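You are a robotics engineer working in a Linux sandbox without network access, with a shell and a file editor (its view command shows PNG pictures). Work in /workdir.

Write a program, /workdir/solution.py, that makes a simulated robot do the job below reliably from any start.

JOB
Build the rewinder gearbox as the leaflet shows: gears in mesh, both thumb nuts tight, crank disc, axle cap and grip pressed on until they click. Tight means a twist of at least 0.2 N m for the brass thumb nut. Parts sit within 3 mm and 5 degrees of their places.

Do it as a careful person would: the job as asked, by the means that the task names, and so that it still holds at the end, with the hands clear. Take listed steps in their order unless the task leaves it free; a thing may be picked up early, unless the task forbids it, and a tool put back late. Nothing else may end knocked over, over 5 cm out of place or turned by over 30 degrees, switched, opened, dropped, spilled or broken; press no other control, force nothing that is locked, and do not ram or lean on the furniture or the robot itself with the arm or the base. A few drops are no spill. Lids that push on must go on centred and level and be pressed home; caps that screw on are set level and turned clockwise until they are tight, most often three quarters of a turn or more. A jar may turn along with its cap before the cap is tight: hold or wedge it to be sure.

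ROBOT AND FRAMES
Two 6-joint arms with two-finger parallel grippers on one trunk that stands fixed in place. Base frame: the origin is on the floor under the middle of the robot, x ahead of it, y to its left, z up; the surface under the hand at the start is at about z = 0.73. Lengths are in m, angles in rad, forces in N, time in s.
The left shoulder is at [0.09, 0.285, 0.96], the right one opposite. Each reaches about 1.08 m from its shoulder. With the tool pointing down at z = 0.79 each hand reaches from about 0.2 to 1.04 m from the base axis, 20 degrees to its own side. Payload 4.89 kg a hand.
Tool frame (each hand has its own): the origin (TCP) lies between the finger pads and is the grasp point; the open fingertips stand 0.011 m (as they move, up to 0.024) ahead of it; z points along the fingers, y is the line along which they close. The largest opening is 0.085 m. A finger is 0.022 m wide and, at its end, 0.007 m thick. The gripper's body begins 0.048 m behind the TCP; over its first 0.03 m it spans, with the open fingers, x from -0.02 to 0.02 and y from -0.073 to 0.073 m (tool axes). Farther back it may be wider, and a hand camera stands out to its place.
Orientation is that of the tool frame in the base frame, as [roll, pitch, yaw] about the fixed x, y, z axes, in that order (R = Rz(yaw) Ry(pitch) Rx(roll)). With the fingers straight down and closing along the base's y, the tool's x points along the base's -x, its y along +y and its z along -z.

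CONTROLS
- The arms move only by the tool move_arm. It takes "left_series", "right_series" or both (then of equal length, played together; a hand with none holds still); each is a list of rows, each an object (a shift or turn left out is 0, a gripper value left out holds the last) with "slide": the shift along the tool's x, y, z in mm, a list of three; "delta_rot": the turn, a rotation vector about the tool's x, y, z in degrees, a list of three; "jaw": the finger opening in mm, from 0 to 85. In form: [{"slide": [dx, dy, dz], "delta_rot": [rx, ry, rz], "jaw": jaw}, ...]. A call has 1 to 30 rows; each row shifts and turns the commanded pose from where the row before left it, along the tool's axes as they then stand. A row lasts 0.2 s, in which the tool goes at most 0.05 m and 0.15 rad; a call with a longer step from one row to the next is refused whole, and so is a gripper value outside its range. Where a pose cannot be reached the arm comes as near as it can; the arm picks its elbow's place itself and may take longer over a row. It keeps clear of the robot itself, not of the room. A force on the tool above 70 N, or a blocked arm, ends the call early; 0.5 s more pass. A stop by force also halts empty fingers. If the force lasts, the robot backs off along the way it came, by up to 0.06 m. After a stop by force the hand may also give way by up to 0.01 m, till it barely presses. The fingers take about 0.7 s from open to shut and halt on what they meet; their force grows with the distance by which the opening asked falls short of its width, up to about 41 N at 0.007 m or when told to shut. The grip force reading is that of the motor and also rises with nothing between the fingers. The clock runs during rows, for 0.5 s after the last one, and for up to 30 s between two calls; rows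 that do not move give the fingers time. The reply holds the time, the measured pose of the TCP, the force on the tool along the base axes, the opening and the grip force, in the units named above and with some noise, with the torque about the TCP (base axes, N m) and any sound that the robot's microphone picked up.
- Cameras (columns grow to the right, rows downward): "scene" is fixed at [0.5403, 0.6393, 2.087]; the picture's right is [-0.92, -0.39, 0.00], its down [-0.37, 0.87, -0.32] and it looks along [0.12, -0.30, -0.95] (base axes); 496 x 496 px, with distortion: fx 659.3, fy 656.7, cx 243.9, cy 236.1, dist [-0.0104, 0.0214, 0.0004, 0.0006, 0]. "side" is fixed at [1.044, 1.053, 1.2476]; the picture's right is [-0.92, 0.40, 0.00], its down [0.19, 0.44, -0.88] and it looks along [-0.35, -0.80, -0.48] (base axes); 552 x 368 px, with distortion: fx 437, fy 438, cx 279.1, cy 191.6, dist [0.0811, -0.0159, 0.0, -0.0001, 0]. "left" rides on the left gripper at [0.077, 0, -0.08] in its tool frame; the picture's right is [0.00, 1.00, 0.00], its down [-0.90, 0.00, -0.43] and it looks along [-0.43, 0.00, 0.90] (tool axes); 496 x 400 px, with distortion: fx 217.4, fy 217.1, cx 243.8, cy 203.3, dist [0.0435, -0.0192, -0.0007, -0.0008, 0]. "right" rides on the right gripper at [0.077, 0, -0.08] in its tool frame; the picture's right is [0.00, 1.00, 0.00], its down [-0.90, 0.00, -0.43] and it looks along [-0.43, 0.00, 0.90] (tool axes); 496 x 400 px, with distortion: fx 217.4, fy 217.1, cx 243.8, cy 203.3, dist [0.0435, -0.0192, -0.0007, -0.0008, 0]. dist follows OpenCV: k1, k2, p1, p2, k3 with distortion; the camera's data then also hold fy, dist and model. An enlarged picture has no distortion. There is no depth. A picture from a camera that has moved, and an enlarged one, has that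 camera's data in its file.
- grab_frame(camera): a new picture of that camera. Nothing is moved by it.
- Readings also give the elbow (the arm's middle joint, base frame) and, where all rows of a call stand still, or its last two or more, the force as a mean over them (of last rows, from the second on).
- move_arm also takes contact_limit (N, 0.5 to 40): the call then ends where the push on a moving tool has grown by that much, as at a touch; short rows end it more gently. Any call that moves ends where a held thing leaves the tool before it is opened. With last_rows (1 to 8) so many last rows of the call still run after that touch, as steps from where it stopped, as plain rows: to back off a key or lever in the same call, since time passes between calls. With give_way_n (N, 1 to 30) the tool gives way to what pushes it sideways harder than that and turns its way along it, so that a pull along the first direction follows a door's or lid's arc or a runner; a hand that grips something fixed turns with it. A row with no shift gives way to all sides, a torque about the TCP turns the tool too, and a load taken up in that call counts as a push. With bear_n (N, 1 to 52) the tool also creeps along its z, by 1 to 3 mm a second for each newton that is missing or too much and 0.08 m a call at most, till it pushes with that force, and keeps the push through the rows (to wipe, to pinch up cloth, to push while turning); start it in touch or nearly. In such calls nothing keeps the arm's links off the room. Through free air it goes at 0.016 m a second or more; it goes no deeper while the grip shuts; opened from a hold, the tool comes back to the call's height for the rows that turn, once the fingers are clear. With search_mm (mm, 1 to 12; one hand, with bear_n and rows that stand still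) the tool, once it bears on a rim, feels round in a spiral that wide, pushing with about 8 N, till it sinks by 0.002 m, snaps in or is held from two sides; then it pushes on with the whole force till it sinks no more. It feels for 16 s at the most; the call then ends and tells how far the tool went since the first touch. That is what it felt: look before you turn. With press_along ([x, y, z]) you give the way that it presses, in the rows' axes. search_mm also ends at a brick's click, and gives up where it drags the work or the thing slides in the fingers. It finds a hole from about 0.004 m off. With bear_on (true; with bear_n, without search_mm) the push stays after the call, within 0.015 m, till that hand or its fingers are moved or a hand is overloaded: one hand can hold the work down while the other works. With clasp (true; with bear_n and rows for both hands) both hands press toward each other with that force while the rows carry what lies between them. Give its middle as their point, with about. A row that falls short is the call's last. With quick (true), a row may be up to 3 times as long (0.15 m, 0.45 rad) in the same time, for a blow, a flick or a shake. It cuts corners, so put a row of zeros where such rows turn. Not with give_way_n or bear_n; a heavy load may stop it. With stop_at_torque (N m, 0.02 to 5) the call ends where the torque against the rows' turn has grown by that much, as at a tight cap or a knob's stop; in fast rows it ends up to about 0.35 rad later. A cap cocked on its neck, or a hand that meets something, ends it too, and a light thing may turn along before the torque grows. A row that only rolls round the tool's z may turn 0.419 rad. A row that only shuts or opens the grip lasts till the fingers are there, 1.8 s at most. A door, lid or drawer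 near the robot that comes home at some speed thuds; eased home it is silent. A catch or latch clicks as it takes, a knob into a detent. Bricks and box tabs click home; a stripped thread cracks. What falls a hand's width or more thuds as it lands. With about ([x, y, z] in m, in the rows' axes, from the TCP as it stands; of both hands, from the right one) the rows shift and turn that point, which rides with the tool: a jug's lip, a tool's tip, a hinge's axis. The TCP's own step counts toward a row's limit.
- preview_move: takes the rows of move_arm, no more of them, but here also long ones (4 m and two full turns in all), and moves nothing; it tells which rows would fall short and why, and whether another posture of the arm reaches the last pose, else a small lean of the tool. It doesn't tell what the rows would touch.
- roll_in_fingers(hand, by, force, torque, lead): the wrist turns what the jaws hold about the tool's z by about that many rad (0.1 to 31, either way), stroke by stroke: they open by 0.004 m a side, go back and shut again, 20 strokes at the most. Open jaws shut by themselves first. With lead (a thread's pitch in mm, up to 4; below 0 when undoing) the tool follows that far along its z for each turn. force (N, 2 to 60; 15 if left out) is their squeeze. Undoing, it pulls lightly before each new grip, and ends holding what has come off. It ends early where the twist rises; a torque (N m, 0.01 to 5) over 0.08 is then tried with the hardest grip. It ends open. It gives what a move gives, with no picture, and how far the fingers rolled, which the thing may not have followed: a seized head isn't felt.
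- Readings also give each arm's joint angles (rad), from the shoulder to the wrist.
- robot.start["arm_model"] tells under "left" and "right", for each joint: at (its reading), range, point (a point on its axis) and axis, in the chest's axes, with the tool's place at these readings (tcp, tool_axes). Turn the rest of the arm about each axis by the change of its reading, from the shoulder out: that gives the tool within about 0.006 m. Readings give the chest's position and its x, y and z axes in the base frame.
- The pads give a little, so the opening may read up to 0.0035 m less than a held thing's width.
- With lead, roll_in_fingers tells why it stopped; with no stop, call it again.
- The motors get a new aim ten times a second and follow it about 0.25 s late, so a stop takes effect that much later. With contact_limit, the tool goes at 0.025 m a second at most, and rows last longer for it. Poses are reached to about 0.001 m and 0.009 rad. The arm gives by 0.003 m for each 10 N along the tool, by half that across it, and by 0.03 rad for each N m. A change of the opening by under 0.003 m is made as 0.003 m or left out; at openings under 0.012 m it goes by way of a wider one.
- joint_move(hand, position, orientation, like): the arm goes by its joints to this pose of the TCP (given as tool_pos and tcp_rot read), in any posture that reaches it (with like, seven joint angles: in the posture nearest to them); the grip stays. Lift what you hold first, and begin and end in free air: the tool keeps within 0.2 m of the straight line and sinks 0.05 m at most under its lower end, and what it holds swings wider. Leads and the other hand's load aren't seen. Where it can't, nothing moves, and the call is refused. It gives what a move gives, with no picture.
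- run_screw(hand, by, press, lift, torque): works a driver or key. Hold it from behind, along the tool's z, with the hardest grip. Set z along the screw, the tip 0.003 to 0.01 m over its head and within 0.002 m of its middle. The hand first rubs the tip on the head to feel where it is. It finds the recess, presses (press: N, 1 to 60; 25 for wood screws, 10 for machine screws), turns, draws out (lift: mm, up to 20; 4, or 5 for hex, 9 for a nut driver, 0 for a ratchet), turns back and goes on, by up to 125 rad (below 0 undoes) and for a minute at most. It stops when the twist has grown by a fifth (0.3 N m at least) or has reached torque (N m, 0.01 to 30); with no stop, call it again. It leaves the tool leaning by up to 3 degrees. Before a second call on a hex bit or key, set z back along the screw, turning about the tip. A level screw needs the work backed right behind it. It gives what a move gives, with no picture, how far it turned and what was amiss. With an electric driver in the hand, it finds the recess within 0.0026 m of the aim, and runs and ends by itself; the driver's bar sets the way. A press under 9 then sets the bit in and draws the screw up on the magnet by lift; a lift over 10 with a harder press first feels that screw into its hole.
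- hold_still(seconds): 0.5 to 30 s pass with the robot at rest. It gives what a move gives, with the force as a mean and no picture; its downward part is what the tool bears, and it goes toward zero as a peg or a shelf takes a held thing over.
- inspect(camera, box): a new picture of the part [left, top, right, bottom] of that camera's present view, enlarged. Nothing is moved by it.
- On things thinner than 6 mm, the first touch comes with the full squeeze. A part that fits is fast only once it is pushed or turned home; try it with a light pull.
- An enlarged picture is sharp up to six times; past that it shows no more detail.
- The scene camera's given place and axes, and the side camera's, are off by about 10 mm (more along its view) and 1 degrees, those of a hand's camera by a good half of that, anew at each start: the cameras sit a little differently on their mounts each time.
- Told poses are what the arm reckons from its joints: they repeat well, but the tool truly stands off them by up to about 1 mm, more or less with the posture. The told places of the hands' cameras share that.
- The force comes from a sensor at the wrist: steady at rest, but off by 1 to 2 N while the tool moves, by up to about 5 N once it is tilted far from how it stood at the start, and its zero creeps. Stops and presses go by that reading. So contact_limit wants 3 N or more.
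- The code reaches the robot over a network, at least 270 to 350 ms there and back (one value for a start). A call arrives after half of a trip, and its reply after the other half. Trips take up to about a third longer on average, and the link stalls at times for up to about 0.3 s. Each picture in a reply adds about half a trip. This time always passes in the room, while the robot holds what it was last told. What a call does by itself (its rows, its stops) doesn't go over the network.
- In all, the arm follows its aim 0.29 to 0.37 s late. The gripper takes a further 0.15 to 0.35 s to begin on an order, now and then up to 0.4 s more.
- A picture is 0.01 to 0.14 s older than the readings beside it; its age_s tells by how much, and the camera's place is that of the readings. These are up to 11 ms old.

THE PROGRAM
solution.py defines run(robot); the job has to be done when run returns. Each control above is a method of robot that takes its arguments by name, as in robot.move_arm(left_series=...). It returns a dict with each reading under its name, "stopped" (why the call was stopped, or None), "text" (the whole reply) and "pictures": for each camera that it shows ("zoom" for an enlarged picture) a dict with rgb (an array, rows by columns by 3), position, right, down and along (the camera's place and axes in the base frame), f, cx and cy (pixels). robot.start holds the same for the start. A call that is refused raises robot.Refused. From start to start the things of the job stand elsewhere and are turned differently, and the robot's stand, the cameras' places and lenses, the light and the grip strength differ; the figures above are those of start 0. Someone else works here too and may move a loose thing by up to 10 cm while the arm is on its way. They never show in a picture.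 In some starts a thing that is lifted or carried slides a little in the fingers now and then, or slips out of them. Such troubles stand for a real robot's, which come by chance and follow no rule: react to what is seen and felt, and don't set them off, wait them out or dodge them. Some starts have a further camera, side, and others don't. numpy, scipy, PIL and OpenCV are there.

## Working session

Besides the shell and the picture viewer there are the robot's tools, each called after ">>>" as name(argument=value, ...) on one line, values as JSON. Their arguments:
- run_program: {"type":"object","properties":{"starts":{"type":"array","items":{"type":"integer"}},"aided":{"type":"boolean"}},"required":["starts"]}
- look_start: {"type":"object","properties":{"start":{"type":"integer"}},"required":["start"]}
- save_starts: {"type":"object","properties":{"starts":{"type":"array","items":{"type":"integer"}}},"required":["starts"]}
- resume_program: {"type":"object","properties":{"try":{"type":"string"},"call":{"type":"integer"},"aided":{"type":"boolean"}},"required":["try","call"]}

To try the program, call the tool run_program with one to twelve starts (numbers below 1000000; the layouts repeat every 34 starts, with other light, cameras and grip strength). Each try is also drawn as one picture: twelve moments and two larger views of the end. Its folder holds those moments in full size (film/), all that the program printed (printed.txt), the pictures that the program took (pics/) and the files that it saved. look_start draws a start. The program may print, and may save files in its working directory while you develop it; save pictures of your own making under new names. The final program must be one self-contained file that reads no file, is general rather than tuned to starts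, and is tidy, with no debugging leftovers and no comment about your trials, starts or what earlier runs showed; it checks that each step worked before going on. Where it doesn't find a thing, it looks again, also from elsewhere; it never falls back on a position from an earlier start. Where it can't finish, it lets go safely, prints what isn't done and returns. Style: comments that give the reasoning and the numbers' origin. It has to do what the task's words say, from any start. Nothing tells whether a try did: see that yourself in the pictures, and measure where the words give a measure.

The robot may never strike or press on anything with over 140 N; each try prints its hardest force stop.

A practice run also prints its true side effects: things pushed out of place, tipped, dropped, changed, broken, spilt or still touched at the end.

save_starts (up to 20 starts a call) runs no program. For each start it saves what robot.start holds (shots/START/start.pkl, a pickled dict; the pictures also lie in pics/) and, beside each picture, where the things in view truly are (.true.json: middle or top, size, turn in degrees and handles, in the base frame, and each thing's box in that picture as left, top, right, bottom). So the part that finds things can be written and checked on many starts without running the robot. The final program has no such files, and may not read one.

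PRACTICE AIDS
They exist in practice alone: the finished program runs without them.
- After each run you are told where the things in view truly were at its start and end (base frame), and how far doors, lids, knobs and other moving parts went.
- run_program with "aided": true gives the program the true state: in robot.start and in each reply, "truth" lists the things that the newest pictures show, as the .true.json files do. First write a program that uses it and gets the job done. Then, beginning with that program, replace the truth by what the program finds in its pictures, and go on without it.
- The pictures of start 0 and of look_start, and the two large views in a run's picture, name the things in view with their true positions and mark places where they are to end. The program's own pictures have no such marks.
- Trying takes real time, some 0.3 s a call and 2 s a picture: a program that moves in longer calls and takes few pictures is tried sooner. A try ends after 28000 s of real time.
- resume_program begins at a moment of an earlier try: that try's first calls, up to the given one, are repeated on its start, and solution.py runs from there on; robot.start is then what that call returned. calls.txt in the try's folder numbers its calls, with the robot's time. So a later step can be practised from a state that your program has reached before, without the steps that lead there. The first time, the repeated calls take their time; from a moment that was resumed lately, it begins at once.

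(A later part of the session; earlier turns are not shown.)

```bash
cd /workdir && cat src/25_kit.py
```

```text
# ---------------------------------------------------------------------------
# The kit. Sizes (mm) were measured in enlarged pictures of the hand's camera.
# ---------------------------------------------------------------------------

class Kind(Shape):
    """A sort of part: its shape, how many there are, and where the pads may take it.

    holds: (size between the pads, and the heights between which it has that size).
    A reversible part is the same either way up; a round one has no front.
    """

    def __init__(self, name, tint, holds=(), count=1, reversible=False, round=True, **shape):
        super().__init__(tint, **shape)
        self.name, self.count, self.reversible, self.round = name, count, reversible, round
        self.holds = np.array(holds, float) * MM
        # The lean from which it safely falls back on its foot: 30 degrees short of tipping.
        foot = np.hypot(*self.corners[self.corners[:, 2] < MM, :2].T).max(initial=0)
        self.steadiness = max(np.arctan2(foot, self.height / 2) - 30 * DEG, 0)
        self.skin = np.vstack([self.corners, self.creases(6 * MM, False)[0]])


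def gear(tint, hub=(), pinion=True):
    """A wheel of 24 teeth under a pinion of 10, and on some a hub (radius, top)."""
    holds = [(51.4, 0.8, 7.3)] + ([(2 * r, 17, top) for r, top in hub] or [(22.7, 8, 15.5)])
    return Kind(f'{tint} gear', tint, holds, teeth=(24, 21.35, 25.7, 0.85, 7.2),
                drums=[(0, 0, 21.35, 0, 7.9), (0, 0, 7.3, 7.9, 17)] + [(0, 0, r, 17, top) for r, top in hub],
                rings=[(0, 0, 2.68, z) for z in (0, hub[0][1] if hub else 17)],
                bulk=[(0, 0, 11, 8, 15.5)] * pinion)


def tube(name, tint, radius, height, bore, count=1):
    return Kind(name, tint, [(2 * radius, 0, height)], count, reversible=True,
                drums=[(0, 0, radius, 0, height)], rings=[(0, 0, bore, 0), (0, 0, bore, height)])


def knob(name, tint, seam, shoulder):
    """A tube that a dome of 3 mm closes at the top. A seam shows where the bore ends."""
    return Kind(name, tint, [(13, 0, shoulder)], drums=[(0, 0, 6.5, 0, shoulder)],
                rings=[(0, 0, 2.7, 0), (0, 0, 6.5, seam)],
                bulk=[(0, 0, 5, shoulder, shoulder + 1.5), (0, 0, 3, shoulder, shoulder + 3)])


PINS = (-51.75, -17.25, 17.25, 51.75)     # along the base, from the red dot to the blue one
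PIN_TIPS = (55, 55, 55, 70)
STUDS = (-103.75, 103.75)
STUD_TIP = 62
CRANK = 17.5                              # the crank pin's distance from the disc's middle
BASE_DOTS = [(tint, (x, -30, 8)) for tint, x in zip(('red', 'yellow', 'green', 'blue'), PINS)]
BRIDGE_DOT = ('blue', (68.8, 0, 6))

BASE = Kind('base', 'grey', [(70, 2, 8)], round=False, boxes=[(0, 0, 118, 35, 3, 8)],
            drums=[(x, 0, 6.9, 8, 9) for x in PINS] + [(x, 0, 3, 8, STUD_TIP - 1.3) for x in STUDS]
            + [(x, 0, 2.5, 9, tip - 1) for x, tip in zip(PINS, PIN_TIPS)],
            rings=[(x, -30, 3.3, 8) for x in PINS], bulk=[(x, 0, 3, 0, 3) for x in STUDS])
BRIDGE = Kind('bridge', 'grey', [(28, 0, 6)], round=False, boxes=[(0, 0, 116, 14, 0, 6)],
              rings=[(x, 0, 3.25, 6) for x in STUDS] + [(x, 0, 2.7, 6) for x in PINS[:3]]
              + [(PINS[3], 0, 7.7, 6), (68.8, 0, 3.3, 6)])
RED, YELLOW, GREEN = gear('red', [(5.9, 36)]), gear('yellow', [(5.9, 27)]), gear('green')
BLUE = gear('blue', [(5.5, 27)], pinion=False)
SHORT, MEDIUM, TALL = (tube(f'{size} spacer', 'white', 7, height, 2.65)
                       for size, height in (('short', 9), ('medium', 18), ('tall', 27)))
PILLAR = tube('pillar', 'black', 8, 38, 3.27, count=2)
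NUT = Kind('thumb nut', 'brass', [(24.5, 3.5, 12.6)], count=2, drums=[(0, 0, 12.25, 3.5, 12.7)],
           rings=[(0, 0, 3.25, 13), (0, 0, 3.25, 0)], bulk=[(0, 0, 6, 0, 3.5)])
DISC = Kind('crank disc', 'orange', [(48, 0, 9)], round=False,
            drums=[(0, 0, 24, 0, 9), (CRANK, 0, 2.9, 9, 27.3)], rings=[(0, 0, 5.65, z) for z in (0, 9)])
CAP = knob('axle cap', 'red', 6.9, 10)
GRIP = knob('grip', 'purple', 19.6, 24)
# Large parts come first, so that a small one is not looked for on top of them.
# From afar the three spacers all look like the medium one.
LOOSE_KINDS = (BRIDGE, RED, YELLOW, GREEN, BLUE, DISC, NUT, PILLAR, GRIP, CAP, MEDIUM)

# The work place: a board 12 mm thick, the leaflet that leans away behind it, and the two
# rests that hold the bridge 9 mm over the board. The leaflet's frame is in the board's.
BOARD = Kind('board', 'tan', round=False, boxes=[(0, 0, 350, 150, 0, 12)])
LEAFLET = Kind('leaflet', 'white', boxes=[(0, 0, 215, 3, 0, 305)])
LEAFLET_FOOT = Pose((0, 0.172, 0), turn(-EX * 30 * DEG))
RESTS = Kind('bridge rests', 'grey', boxes=[(x, 0, 5, 21, -9, 0) for x in (-59, 59)])
TABLE_HEIGHT = 0.73
```

```bash
cd /workdir && cat src/30_vision.py
```

```text
# ---------------------------------------------------------------------------
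# Vision: pictures, a coarse search by templates and a fine fit to edges
# ---------------------------------------------------------------------------

# Hue (degrees), its tolerance, and the saturation range over which a pixel
# begins to count. Yellow and brass share the board's hue, so they need more
# saturation; the cutting mat is a bluer green (hue 150) than the gear.
HUES = {'red': (358, 11, 0.25, 0.45), 'orange': (19, 9, 0.40, 0.60), 'yellow': (47, 13, 0.50, 0.70),
        'brass': (40, 13, 0.48, 0.68), 'green': (122, 17, 0.15, 0.35), 'blue': (222, 16, 0.30, 0.50),
        'purple': (266, 20, 0.22, 0.42), 'tan': (42, 22, 0.08, 0.2)}


def ramp(x, low, high):
    return np.clip((x - low) / (high - low), 0, 1)


def likeness(rgb, tint):
    """How much each pixel looks like this material, from 0 to 1."""
    hue, saturation, value = cv2.split(cv2.cvtColor(rgb / np.float32(255), cv2.COLOR_RGB2HSV))
    if tint == 'white':
        return ramp(rgb[..., 2] / np.float32(255), 0.3, 0.9) * ramp(saturation, 0.3, 0.08)
    if tint == 'black':
        return ramp(value, 0.42, 0.2) * ramp(saturation * value, 0.16, 0.08)
    if tint == 'grey':
        return ramp(saturation, 0.22, 0.12) * ramp(value, 0.72, 0.6) * ramp(value, 0.12, 0.22)
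    centre, width, low, high = HUES[tint]
    off = np.abs((hue - centre + 180) % 360 - 180)
    return ramp(off, 1.4 * width, 0.8 * width) * ramp(saturation, low, high) * ramp(value, 0.05, 0.12)


class View:
    """A picture without distortion and its pinhole camera (x right, y down, z along)."""

    def __init__(self, rgb, camera, f, centre, told=None, screens=()):
        self.rgb = rgb
        self.camera = camera
        self.f = f
        self.centre = np.array(centre, float)
        self.told = told                 # the camera's pose before its mount error is taken out
        self.screens = list(screens)     # (shape, pose) of known things that may hide the subject
        self.known = np.ones(rgb.shape[:2], np.uint8)
        self._smooth = None

    def project(self, points):
        seen = self.camera.local(points)
        return self.centre + self.f * seen[..., :2] / np.maximum(seen[..., 2:], 1e-3)

    def on_plane(self, pixels, z):
        """Where the rays through these pixels meet the height z."""
        flat = (np.asarray(pixels, float) - self.centre) / self.f
        ray = np.concatenate([flat, np.ones_like(flat[..., :1])], axis=-1) @ self.camera.R.T
        return self.camera.p + ray * (z - self.camera.p[2]) / ray[..., 2:]

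    def covers(self, pixels, border=0):
        size = np.array(self.rgb.shape[1::-1]) - 1
        return ((pixels >= border) & (pixels <= size - border)).all(axis=-1)

    def matrix(self):
        lens = np.array([[self.f, 0, self.centre[0]], [0, self.f, self.centre[1]], [0, 0, 1]])
        return lens @ self.camera.R.T

    def smooth(self):
        if self._smooth is None:
            self._smooth = cv2.GaussianBlur(self.rgb.astype(np.float32), (0, 0), 0.8)
        return self._smooth

    def hidden(self, points):
        result = np.zeros(len(points), bool)
        for shape, pose in self.screens:
            result |= shape.hides(pose.local(points), pose.local(self.camera.p), 0.3 * MM)
        return result


def from_above(views, middle, half, grain, heading=0.0):
    """Pictures taken from one spot, redrawn for a camera there that looks straight down.

    A level thing then keeps its shape wherever it lies. The result spans
    middle +- half (x along heading), with grain metres to a pixel.
    """
    camera = Pose(views[0].camera.p, turn(UP * heading) @ np.diag([1.0, -1, -1]))
    size = np.ceil(2 * np.broadcast_to(half, 2) / grain).astype(int)
    result = View(np.zeros((size[1], size[0], 3), np.uint8), camera,
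                  (camera.p[2] - middle[2]) / grain, (0, 0), screens=views[0].screens)
    result.centre = (size - 1) / 2 - result.project(middle)
    result.known[:] = 0
    for view in views:
        shrink = grain * view.f / np.linalg.norm(middle - camera.p)
        source = cv2.GaussianBlur(view.rgb, (0, 0), max(0.3, 0.4 * shrink))
        warp = result.matrix() @ np.linalg.inv(view.matrix())
        inside = cv2.warpPerspective(255 * view.known, warp, tuple(size)) == 255
        drawn = cv2.warpPerspective(source, warp, tuple(size), borderMode=cv2.BORDER_REPLICATE)
        use = inside | (result.known == 0)
        result.rgb[use] = drawn[use]
        result.known[inside] = 1
    return result


def evidence(view, tint, grain):
    """Three maps for templates: edge direction (doubled angle, two maps) and the material."""
    image = np.log(cv2.GaussianBlur(view.rgb.astype(np.float32), (0, 0), 0.6) + 25)
    gx, gy = (cv2.Sobel(image, cv2.CV_32F, *order) / 8 for order in ((1, 0), (0, 1)))
    xx, yy, xy = (gx * gx).mean(axis=2), (gy * gy).mean(axis=2), (gx * gy).mean(axis=2)
    # Faint and strong edges count alike once they stand above the picture's grain.
    scale = cv2.erode(view.known, np.ones((5, 5))) / (xx + yy + 0.035 ** 2)
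    like = likeness(view.rgb, tint).astype(np.float32)
    contrast = (like - cv2.GaussianBlur(like, (0, 0), 3 * MM / grain)) * view.known
    maps = [cv2.GaussianBlur(m * scale, (0, 0), 0.8) for m in (xx - yy, 2 * xy)]
    return cv2.merge([*maps, contrast * np.float32(grain / MM)])


def outline(view, shape, pose, step, with_teeth=True):
    """The shape's visible edge points, their pixels and the edges' normals in the picture."""
    points, tangents = shape.edges(pose.local(view.camera.p), step, with_teeth)
    pixels = view.project(pose(points))
    along = view.project(pose(points + 0.1 * MM * tangents)) - pixels
    length = np.linalg.norm(along, axis=1) / (0.1 * MM * view.f / np.linalg.norm(pose.p - view.camera.p))
    keep = (length > 0.25) & ~view.hidden(pose(points))
    along = unit(along[keep])
    return points[keep], pixels[keep], np.c_[-along[:, 1], along[:, 0]], np.minimum(length[keep], 1.0)


def silhouette(view, shape, pose, size, corner=(0, 0)):
    mask = np.zeros(size, np.uint8)
    for hull in shape.hulls:
        pixels = np.round((view.project(pose(hull)) - corner) * 8).astype(np.int32)
        cv2.fillConvexPoly(mask, cv2.convexHull(pixels), 1, shift=3)
    return mask


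def template_scores(view, maps, shape, pose, grain):
    """Score of the posed shape for each pixel to which its middle could be shifted."""
    middle = view.project(pose(shape.middle))
    reach = int(np.abs(view.project(pose(shape.corners)) - middle).max()) + 3
    size = 2 * reach + 1
    step = max(1.2 * MM, 2 * grain)
    _, pixels, normals, lengths = outline(view, shape, pose, step, with_teeth=False)
    template = np.zeros((size, size, 3), np.float32)
    template[..., 2] = 2 * silhouette(view, shape, pose, (size, size), middle - reach)
    column, row = np.clip(np.round(pixels - middle + reach).astype(int), 0, size - 1).T
    weight = lengths * step / grain
    template[row, column, 0] = weight * (normals[:, 0] ** 2 - normals[:, 1] ** 2)
    template[row, column, 1] = weight * 2 * normals[:, 0] * normals[:, 1]
    scores = sum(cv2.filter2D(m, -1, t, borderType=cv2.BORDER_CONSTANT)
                 for m, t in zip(cv2.split(maps), cv2.split(template)))
    # An edge that the template has and the picture lacks counts against it.
    return (scores - 0.25 * weight.sum()) * grain / MM


def search(views, shape, rotations, middle, span, floor, keep=1):
    """Poses at which the shape may stand, best first.

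    Its middle lies within span of middle sideways, and its lowest point between the two heights of floor.
    """
    grain = np.clip(shape.extent / 28, 0.4 * MM, 2 * MM)
    flats = [from_above([v], middle, span + np.ptp(floor) + 1.5 * shape.extent, grain) for v in views]
    maps = [evidence(flat, shape.tint, grain) for flat in flats]
    rises = [-((shape.corners - shape.middle) @ R[2]).min() for R in rotations]
    steps = np.arange(-(span // (1.5 * grain)), span // (1.5 * grain) + 1) * 1.5 * grain
    heights = np.arange(floor[0] + min(rises), floor[1] + max(rises) + 2 * grain, 1.5 * grain)
    grid = np.stack(np.meshgrid(heights, middle[1] + steps, middle[0] + steps, indexing='ij')[::-1], axis=-1)
    cells = [np.clip(np.round(flat.project(grid)).astype(int), 0, flat.rgb.shape[0] - 1) for flat in flats]
    found = []
    for R, rise in zip(rotations, rises):
        pose = Pose(middle - R @ shape.middle, R)
        layers = slice(*np.searchsorted(heights, (floor[0] + rise - grain, floor[1] + rise + grain)))
        total = sum(template_scores(flat, m, shape, pose, grain)[cell[layers, ..., 1], cell[layers, ..., 0]]
                    for flat, m, cell in zip(flats, maps, cells))
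        found.append((total.max(), pose.shifted(grid[layers].reshape(-1, 3)[total.argmax()] - middle)))
    return [pose for _, pose in sorted(found, key=lambda f: -f[0])[:keep]]


def scan(view, shape, rotations, middle, half, heading=0.0, keep=4):
    """The best (score, pose) pairs of the shape in one view, with its middle at the height of middle."""
    grain = np.clip(np.sqrt(shape.extent * MM) / 5, 0.7 * MM, 4 * MM)
    flat = from_above([view], middle, np.add(half, 1.3 * shape.extent), grain, heading)
    maps = evidence(flat, shape.tint, grain)
    scores = np.array([template_scores(flat, maps, shape, Pose(middle - R @ shape.middle, R), grain)
                       for R in rotations])
    best = scores.max(axis=0)
    rows, columns = np.nonzero((best == cv2.dilate(best, np.ones((9, 9)))) & (best > 0))
    places = flat.on_plane(np.c_[columns, rows], middle[2])
    inside = (np.abs((places - middle) @ turn(UP * heading))[:, :2] <= half).all(axis=1)
    found = []
    for k in np.argsort(np.where(inside, -best[rows, columns], np.inf))[:min(keep, inside.sum())]:
        R = rotations[scores[:, rows[k], columns[k]].argmax()]
        found.append((best[rows[k], columns[k]], Pose(places[k] - R @ shape.middle, R)))
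    return found


def edge_matches(view, shape, pose, reach, step):
    """For each model edge point, the nearest clear edge of the picture within reach (m).

    Returns model points, matched pixels, normals, and weights (0 where there is none).
    """
    points, pixels, normals, lengths = outline(view, shape, pose, step)
    radius = max(2.5, reach * view.f / np.linalg.norm(pose(shape.middle) - view.camera.p))
    keep = view.covers(pixels, radius + 4)
    points, pixels, normals, lengths = points[keep], pixels[keep], normals[keep], lengths[keep]
    if not len(points):
        return points, pixels, normals, lengths, lengths
    offsets = np.arange(-np.ceil(radius) - 2, np.ceil(radius) + 2.5)
    along = np.c_[normals[:, 1], -normals[:, 0]]
    strips = []
    for side in (-1.5, 0, 1.5):
        at = (pixels + side * along)[:, None] + offsets[None, :, None] * normals[:, None]
        strips.append(cv2.remap(view.smooth(), at.astype(np.float32), None, cv2.INTER_LINEAR))
    profile = np.mean(strips, axis=0)
    across = np.linalg.norm(profile[:, 2:] - profile[:, :-2], axis=2) / 2
    lengthwise = np.linalg.norm(strips[2] - strips[0], axis=2)[:, 1:-1] / 3
    before, here, after = across[:, :-2], across[:, 1:-1], across[:, 2:]
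    # A peak must be sharp, above the noise, and of an edge that runs the model's way.
    noise = 2.0 + 0.012 * np.linalg.norm(profile[:, 2:-2], axis=2)
    clear = here ** 2 / (here ** 2 + noise ** 2) * ramp(lengthwise[:, 1:-1] / (here + 1e-3), 0.8, 0.4)
    clear *= (here > before) & (here >= after)
    offsets = offsets[2:-2]
    merit = clear * (here + 1e-3) ** 0.2 * np.exp(-0.5 * (offsets / (0.7 * radius)) ** 2)
    pick = np.arange(len(points)), merit.argmax(axis=1)
    bend = np.minimum(before[pick] - 2 * here[pick] + after[pick], -1e-6)
    shift = offsets[pick[1]] + np.clip(0.5 * (before[pick] - after[pick]) / bend, -0.5, 0.5)
    return points, pixels + shift[:, None] * normals, normals, clear[pick] * lengths, lengths


def misfit(view, pose, points, pixels, normals):
    """Distances (m, at the part) of the projected model points from their matched edges."""
    world = pose(points)
    return ((view.project(world) - pixels) * normals).sum(axis=1) * view.camera.local(world)[:, 2] / view.f


class Fit:
    """A pose with the share and the length (mm) of the model's edges that the pictures confirm."""

    def __init__(self, pose, share, length, colour):
        self.pose, self.share, self.length, self.colour = pose, share, length, colour
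        self.score = length * (1 - 0.35 / max(share, 0.01))


def refine(views, shape, pose, reaches=(2.0, 1.2, 0.7, 0.4, 0.3), stiffness=None, step=None):
    """Fit the pose to the edges in all views, with a window (mm) that narrows each round.

    stiffness (6 x 6, for a shift of the middle and a turn about it, world axes)
    holds the pose to where it began, in units of one edge point.
    """
    step = step or max(0.8 * MM, shape.extent / 40)
    stiffness = np.zeros((6, 6)) if stiffness is None else stiffness
    scale = np.r_[np.ones(3), np.full(3, shape.extent)]
    moved = np.zeros(6)
    for reach in np.array(reaches) * MM:
        matches = [edge_matches(view, shape, pose, reach, step) for view in views]
        for _ in range(3):
            middle = pose(shape.middle)
            normal, pull = np.diag(0.02 * scale ** 2) + stiffness, -stiffness @ moved
            for view, (points, pixels, normals, weights, _) in zip(views, matches):
                error = misfit(view, pose, points, pixels, normals)
                flat = (pixels - view.centre) / view.f
                slope = np.c_[normals, -(normals * flat).sum(axis=1)] @ view.camera.R.T
                jacobian = np.c_[slope, np.cross(pose(points) - middle, slope)]
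                weights = weights / (1 + (error / (0.5 * reach)) ** 2) ** 2
                normal += jacobian.T @ (jacobian * weights[:, None])
                pull -= jacobian.T @ (error * weights)
            change = np.linalg.solve(normal, pull)
            moved += change
            pose = pose.turned(turn(change[3:]), middle).shifted(change[:3])
    return judge(views, shape, pose, step)


def judge(views, shape, pose, step):
    confirmed, expected, colours = 0.0, 1e-9, [np.zeros((1, 3), np.uint8)]
    for view in views:
        points, pixels, normals, weights, lengths = edge_matches(view, shape, pose, 0.5 * MM, step)
        pixel = np.linalg.norm(pose.p - view.camera.p) / view.f
        error = misfit(view, pose, points, pixels, normals) / max(0.25 * MM, 0.8 * pixel)
        confirmed += (weights * np.exp(-0.5 * error ** 2)).sum()
        expected += lengths.sum()
        # The colour is taken just inside the edges, since the rest may be hidden.
        inside = view.project(pose(points + 1.2 * MM * unit(shape.middle - points)))
        column, row = np.round(inside[view.covers(inside)]).astype(int).T
        colours.append(view.rgb[row, column])
    colour = float(likeness(np.vstack(colours)[None], shape.tint).mean())
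    return Fit(pose, confirmed / expected, confirmed * step / MM, colour)
```

```bash
cd /workdir && cat src/35_finding.py src/40_arm.py
```

```text
# ---------------------------------------------------------------------------
# Finding things in pictures
# ---------------------------------------------------------------------------

HALF_TURN = turn(UP * np.pi)
PLUS_MINUS = np.array([-1, 1])


def spins(step, end=360):
    """Rotations about the upright, step degrees apart."""
    return [turn(UP * a * DEG) for a in np.arange(0, end, step)]


def tilts(step, low, high):
    """Rotations that spread a part's axis evenly between two angles (degrees) from the upright."""
    return [turn(level(a) * tilt * DEG) for tilt in np.arange(low, high + 1, step)
            for a in np.linspace(0, 2 * np.pi, max(1, round(360 * np.sin(tilt * DEG) / step)), endpoint=False)]


def stiff(shift, tilt, axes=np.eye(3)):
    """Stiffness for refine from how far (mm, degrees) the pose may be off along and about these axes.

    The edges of one picture share much of their error, so each counts as 0.5 mm off.
    """
    weights = (0.5 * MM / np.r_[np.multiply(shift, MM), np.multiply(tilt, DEG)]) ** 2
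    frame = np.kron(np.eye(2), axes)
    return frame @ np.diag(weights) @ frame.T


ON_THE_LEVEL = stiff((50, 50, 0.01), (0.01, 0.01, 50))


def best(fits):
    return max(fits, key=lambda fit: fit.score)


def dot_likeness(views, pose, dots):
    """How well the pictures show these (tint, place in mm) dots of a thing at pose."""
    total = 0.0
    for view, (tint, place) in itertools.product(views, dots):
        pixels = view.project(pose(circle(*place[:2], 1.5, place[2], 8)[0] * MM))
        if view.covers(pixels).all():
            column, row = np.round(pixels).astype(int).T
            total += likeness(view.rgb[row, column][None], tint).mean()
    return total


def right_way_round(views, kind, pose):
    """The base and the bridge have the same outline when turned end for end; their dots tell."""
    dots = [BRIDGE_DOT] + [('black', (PINS[3], y, 6)) for y in (-4.5, 4.5)] if kind is BRIDGE else BASE_DOTS
    return max((pose, pose @ Pose(R=HALF_TURN)), key=lambda p: dot_likeness(views, p, dots))


def find_board(whole, tiles):
    """The board in the scene camera's frame, with its y toward the leaflet, away from the arm."""
    middle = whole.on_plane(whole.centre, TABLE_HEIGHT)
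    guesses = scan(whole, BOARD, spins(2, 180), middle, (0.3, 0.3), keep=2)
    if not guesses:
        return None
    fit = best(refine([whole], BOARD, pose, (16, 10, 6, 4), stiff((30, 30, 5), (0.3, 0.3, 9)))
               for _, pose in guesses)
    pose = refine(tiles, BOARD, fit.pose, (6, 4, 2.5, 1.5, 1), stiff((30, 30, 10), (0.7, 0.7, 9))).pose
    if pose.R[:, 1] @ (pose.p - SHOULDER) < 0:
        pose = pose @ Pose(R=HALF_TURN)
    return pose if fit.share > 0.3 else None


def find_long(view, kind, board, lift):
    """The base or the bridge, lying level at lift over the board's top."""
    middle = board((0, 0, BOARD.height + lift + kind.height / 2))
    guesses = scan(view, kind, spins(2, 180 if kind is BRIDGE else 360), middle, (0.35, 0.2),
                   bearing(board.R[:, 0]), keep=3)
    fits = []
    for _, pose in guesses:
        pose = refine([view], kind, pose, (6, 4, 2.5, 1.5), ON_THE_LEVEL).pose
        fits.append(refine([view], kind, right_way_round([view], kind, pose), (1.5, 1), ON_THE_LEVEL))
    # The row of pins or holes also fits fairly well when it is shifted by one of them.
    return sorted((fit for fit in fits if not any(
        other.score > fit.score and np.linalg.norm(other.pose.p - fit.pose.p) < 0.08 for other in fits)),
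        key=lambda fit: -fit.score)


def resting_ways(kind):
    """The orientations to scan for. Flat parts look much the same when they lean."""
    if kind is DISC:
        return spins(60)
    if kind.teeth:
        return [np.eye(3)]
    if kind is NUT:
        return [np.eye(3)] + tilts(45, 55, 55)
    return [np.eye(3)] + [R @ turn(EY * np.pi / 2) for R in spins(20, 180)]


def sightings(view, kind, board, patches):
    """(score, pose) of the likely places of a small part, in patches (middle, half) of the board's frame."""
    found = []
    for middle, half in patches:
        for _, group in itertools.groupby(resting_ways(kind), lambda R: round(R[2, 2], 2)):
            group = list(group)
            rise = -((kind.corners - kind.middle) @ group[0][2]).min()
            for score, pose in scan(view, kind, group, board(np.r_[middle, BOARD.height + rise]), half,
                                    bearing(board.R[:, 0])):
                # Beside the board it stands lower, and so farther along the ray.
                ray = pose(kind.middle) - view.camera.p
                if (np.abs(board.local(pose(kind.middle))[:2]) > BOARD.boxes[0, 2:4]).any():
                    pose = pose.shifted(ray * BOARD.height / -ray[2])
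                found.append((score, pose))
    return sorted(found, key=lambda f: -f[0])


@functools.lru_cache(maxsize=None)
def all_ways(kind):
    """Orientations close enough together that one of them is near any that the part may have."""
    if kind is BRIDGE:
        return spins(3, 180)
    if kind is DISC:
        return [R @ S for R in tilts(20, 0, 60) + tilts(20, 160, 180) for S in spins(45)]
    return tilts(15, 0, 90 if kind.reversible else 180)


def lowest(kind, pose):
    return pose(kind.corners)[:, 2].min()


def flipped(kind, pose):
    """The part turned over, with its widest stretch where it was."""
    return pose.turned(turn(pose.R[:, 0] * np.pi), pose(UP * kind.holds[0, 1:].mean()))


def phases(kind, pose):
    """A gear's teeth are 15 degrees apart; the fine fit finds them from a third of that."""
    return [pose @ Pose(R=turn(UP * a * DEG)) for a in ((0, 5, 10) if kind.teeth else (0,))]


def settle(views, kind, pose):
    """The fine fit from a coarse pose. The wide parts need a finer search first."""
    if kind.teeth or kind is DISC:
        turns = [turn(UP * a * DEG) for a in ((0,) if kind.teeth else (-15, 0, 15))]
        nearby = [R @ pose.R @ S for R in tilts(5, 0, 10) for S in turns]
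        pose = search(views, kind, nearby, pose(kind.middle), 5 * MM, lowest(kind, pose) + PLUS_MINUS * 6 * MM)[0]
    return best(refine(views, kind, start) for start in phases(kind, pose))


def squared_up(views, kind, pose):
    """A part within 4 degrees of upright, or of upside down, stands on a flat face."""
    if kind.reversible and pose.axis[2] < 0:
        pose = flipped(kind, pose)
    if abs(pose.axis[2]) > np.cos(4 * DEG):
        pose = pose.turned(swing(pose.axis, UP * np.sign(pose.axis[2])), pose(kind.middle))
    return refine(views, kind, pose, (0.7, 0.4, 0.3), stiff((9, 9, 9), (0.01, 0.01, 9)))


def identify(views, kinds, middle, span, floor, possible):
    """(kind, fit) of the part that best explains the views near middle. possible(kind, pose) sifts the fits."""
    found = []
    for kind in kinds:
        poses = search(views, kind, all_ways(kind), middle, span, floor, keep=4)
        if not kind.reversible and kind is not BRIDGE:
            poses += [flipped(kind, pose) for pose in poses[:2]]
        found += [(kind, settle(views, kind, pose)) for pose in poses]
    kind, fit = max(found, key=lambda f: (possible(f[0], f[1].pose), f[1].score))
    return kind, squared_up(views, kind, right_way_round(views, kind, fit.pose) if kind is BRIDGE else fit.pose)


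def fit_mount(looks, mount, base):
    """The hand camera's error on its mount, and the base's pose, that explain all looks at the base.

    A look is a view and its edge matches. Turning the hand about its own axis tells the mount's
    shift across that axis, leaning it tells the shift along it, and shifting it tells the mount's turn.
    """
    def posed(x):
        return Pose(x[:3], turn(x[3:6])), Pose(base.p + x[6:9], turn(x[9:]) @ base.R)

    def errors(x):
        mount, base = posed(x)
        found = []
        for view, (points, pixels, normals, weights, _) in looks:
            view.camera = view.told @ mount
            found.append(misfit(view, base, points, pixels, normals) * weights / MM)
        found = np.concatenate(found)
        # Stray edges count less, and what the looks don't tell yet stays near the told mount.
        return np.r_[found / (1 + (found / 0.2) ** 2) ** 0.25, x[:3] / (2 * MM), x[3:6] / (0.2 * DEG)]

    x = np.r_[mount.p, turn_vector(mount.R), np.zeros(6)]
    x = least_squares(errors, x, x_scale=0.01, max_nfev=18).x
    return (*posed(x), float(np.median(np.abs(errors(x)))) * MM)


# ---------------------------------------------------------------------------
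# The arm: its reach, the room that the hand takes, and its moves
# ---------------------------------------------------------------------------

class Trouble(Exception):
    """A move or a look did not work out; the caller looks again and makes a new try."""


SHOULDER = np.array([0.06, 0.42, 0.96])   # the left arm's first axis (arm_model), at chest height
DOWNWARD = np.diag([-1.0, 1, -1])         # fingers down, the hand's camera toward the base's -x
# The hand's camera as the robot tells it, in the tool's frame, and its lens.
HAND_CAMERA = Pose(np.array([76.8, 0, -79.55]) * MM, turn(-EY * 25.5 * DEG) @ turn(UP * np.pi / 2))
OPEN = 85 * MM
STRETCH = 0.812                           # a little under the 0.817 m of the straight arm


def pointing(heading, tilt=(0, 0, 0)):
    """Tool axes: pointing down with the camera opposite to heading, then tilted (rotation vector)."""
    return turn(tilt) @ turn(UP * heading) @ DOWNWARD


def tilt_and_heading(R):
    tilt = swing(-UP, R[:, 2])
    return turn_vector(tilt), bearing(-(tilt.T @ R)[:, 0])


class Posture:
    """The left arm's wrist for a tool pose. The three link lengths are those of arm_model."""

    def __init__(self, tool):
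        self.wrist = tool.p - 0.242 * tool.axis
        out = self.wrist - SHOULDER
        self.azimuth = bearing(out) + np.arcsin(min(0.134 / np.hypot(*out[:2]), 1))
        across = level(self.azimuth + np.pi / 2)
        link = unit(np.cross(tool.axis, across))
        self.bend = self.wrist - 0.1 * link
        self.forearm = self.bend + 0.134 * across
        self.stretch = np.linalg.norm(self.forearm - SHOULDER)
        self.roll = np.arctan2(np.cross(link, tool.R[:, 0]) @ tool.axis, -tool.R[:, 0] @ link)
        self.inward = -tool.axis @ level(self.azimuth)

    def possible(self, spare=0.0):
        """The last joint turns 3.05 rad either way."""
        return (0.24 + spare < self.stretch < STRETCH - spare and abs(self.roll) < 2.9 - 20 * spare
                and self.inward < 0.6)


def blend(start, end, step, turn_step):
    """Poses after start up to end, on a straight line, turning the way the wrist allows."""
    (tilt0, heading0), (tilt1, heading1) = tilt_and_heading(start.R), tilt_and_heading(end.R)
    a, b = Posture(start), Posture(end)
    allowed = b.roll - a.roll + b.azimuth - a.azimuth
    sweep = allowed + wrap(heading1 - heading0 - allowed)
    count = max(np.linalg.norm(end.p - start.p) / step, (abs(sweep) + np.linalg.norm(tilt1 - tilt0)) / turn_step)
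    return [Pose(start.p + s * (end.p - start.p), pointing(heading0 + s * sweep, tilt0 + s * (tilt1 - tilt0)))
            for s in np.linspace(0, 1, int(count) + 2)[1:]]


def fingertip(opening):
    """How far the tips stand ahead of the TCP: they swing on links 57 mm long."""
    return np.sqrt((57.15 * MM) ** 2 - (opening / 2 - 5.3 * MM) ** 2) - 32.4 * MM


@functools.lru_cache(maxsize=None)
def hand_shape(opening_mm):
    """Body, pads, their backs and the knuckles, in the tool's frame."""
    gap, tip = opening_mm / 2, fingertip(opening_mm * MM) / MM
    boxes = [(0, 0, 21, 73, -80, -48), (0, 0, 38, 42, -150, -80), (-45, 0, 13, 14, -122, -81)]
    for side in (-1, 1):
        boxes += [(0, side * (gap + 3.6), 11, 3.6, tip - 37.5, tip),
                  (0, side * (gap + 10), 8, 3.5, tip - 45, tip - 5),
                  (0, side * (gap + 16), 20, 16, -48, tip - 36)]
    return Shape('black', boxes=boxes)


@functools.lru_cache(maxsize=None)
def hand_balls(opening_mm):
    """Centres and radii of balls that cover the hand: fine on the fingers, coarse farther back."""
    centres, radii = [], []
    camera_and_bracket = np.array([(86, 0, 19, 16, -116, -77), (52, 0, 18, 12, -125, -95)]) * MM
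    for x, y, a, b, z0, z1 in [*hand_shape(opening_mm).boxes, *camera_and_bracket]:
        step = 3.7 * MM if a < 12 * MM else 9 * MM if z1 > -0.079 else 16 * MM
        low, high = np.array([x - a, y - b, z0]), np.array([x + a, y + b, z1])
        axes = [np.linspace(p, q, int(np.ceil((q - p) / step)) + 1) for p, q in zip(low, high)]
        grid = np.array(np.meshgrid(*axes)).reshape(3, -1).T
        skin = grid[(np.isclose(grid, low) | np.isclose(grid, high)).any(axis=1)]
        centres.append(skin)
        radii.append(np.full(len(skin), 0.0 if a < 12 * MM else 0.4 * step))
    return np.vstack(centres), np.concatenate(radii)


def arm_balls(tool, opening):
    """Balls (base frame) that cover the hand, the wrist and the end of the forearm."""
    centres, radii = hand_balls(round(opening / MM))
    at = Posture(tool)
    joints = [tool.p - 0.16 * tool.axis, at.wrist, at.bend, at.forearm, 0.7 * at.forearm + 0.3 * SHOULDER]
    links = np.vstack([np.linspace(a, b, 5) for a, b in zip(joints, joints[1:])])
    return np.vstack([tool(centres), links]), np.concatenate([radii, np.full(len(links), 0.062)])


class Arm:
    """Moves by poses. The controls take steps from the commanded pose, so that is kept as aim."""

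    def __init__(self, robot, side):
        self.robot, self.side = robot, side
        self.heard = ''
        self.read(robot.start)
        self.aim = self.pose

    def read(self, reply):
        turned = Rotation.from_euler('xyz', reply[f'{self.side}_tcp_rot']).as_matrix()
        self.pose = Pose(reply[f'{self.side}_tool_pos'], turned)
        self.force = np.array(reply[f'{self.side}_wrist_force'])
        self.moment = np.array(reply[f'{self.side}_moment'])
        self.opening = reply[f'{self.side}_width']
        self.stopped = reply['stopped']
        self.heard += ''.join(line for line in reply['text'].splitlines() if line.startswith('heard'))

    def play(self, path, jaw=None, **options):
        """One row for each pose. Returns whether all of them ran."""
        for first in range(0, len(path), 30):
            rows = []
            for pose in path[first:first + 30]:
                rows.append({'slide': (self.aim.local(pose.p) / MM).tolist(),
                             'delta_rot': (turn_vector(self.aim.R.T @ pose.R) / DEG).tolist()})
                self.aim = pose
            if jaw is not None:
                rows[0]['jaw'] = float(np.clip(jaw / MM, 0, 85))
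            self.read(self.robot.move_arm(**{f'{self.side}_series': rows}, **options))
            if self.stopped or 'bear_n' in options:
                self.aim = self.pose
            if self.stopped:
                return False
        return True

    def move(self, *goals, jaw=None, step=0.04):
        """Through free air, by way of each goal. A row may be 0.05 m and 0.15 rad long."""
        path = []
        for goal in goals:
            # The arm lags its aim; a row at rest keeps it from cutting the corner.
            path += blend(path[-1] if path else self.aim, goal, step, 0.135) + [goal]
        if not self.play(path, jaw):
            raise Trouble(self.stopped)
        # The arm is good to 1 mm and 0.009 rad. What the readings differ by beyond
        # that is an error of the kept aim; below it, it is mostly the joints' play.
        off, askew = self.pose.p - self.aim.p, turn_vector(self.pose.R @ self.aim.R.T)
        miss = max(np.linalg.norm(off) / (1.3 * MM), np.linalg.norm(askew) / 0.012)
        share = 1.0 if miss > 1 else 0.25
        self.aim = Pose(self.aim.p + share * off, turn(share * askew) @ self.aim.R)
        return miss

    def go(self, *goals, **how):
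        """Like move, but makes sure that the last goal is reached."""
        if self.move(*goals, **how) > 1 and self.move(goals[-1], **how) > 1 and self.move(goals[-1], **how) > 2.5:
            raise Trouble('the arm does not get there')

    def feel(self, shift, limit, step=3 * MM):
        """Go straight by shift, or till the push has grown by limit. Returns the way left to go."""
        start, length = self.aim, np.linalg.norm(shift)
        path = [start.shifted(s * shift) for s in np.linspace(0, 1, int(length / step) + 2)[1:]]
        if self.play(path, contact_limit=limit):
            return 0.0
        if 'as much as was asked' not in self.stopped:
            raise Trouble(self.stopped)
        # After a touch the commanded pose stays on the line, as far along as the tool got.
        gone = (self.pose.p - start.p) @ unit(shift)
        self.aim = start.shifted(gone * unit(shift))
        return max(length - gone, 0.01 * MM)

    def set_jaw(self, opening):
        self.play([self.aim], jaw=opening)

    def roll(self, by, lead, torque):
        """Turn what is between the fingers clockwise, by that angle or up to the torque. They end open."""
        self.read(self.robot.roll_in_fingers(hand=self.side, by=by, lead=lead, torque=torque))
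        self.aim = self.pose

    def rest(self):
        self.read(self.robot.hold_still(seconds=1))
        self.aim = self.pose
```

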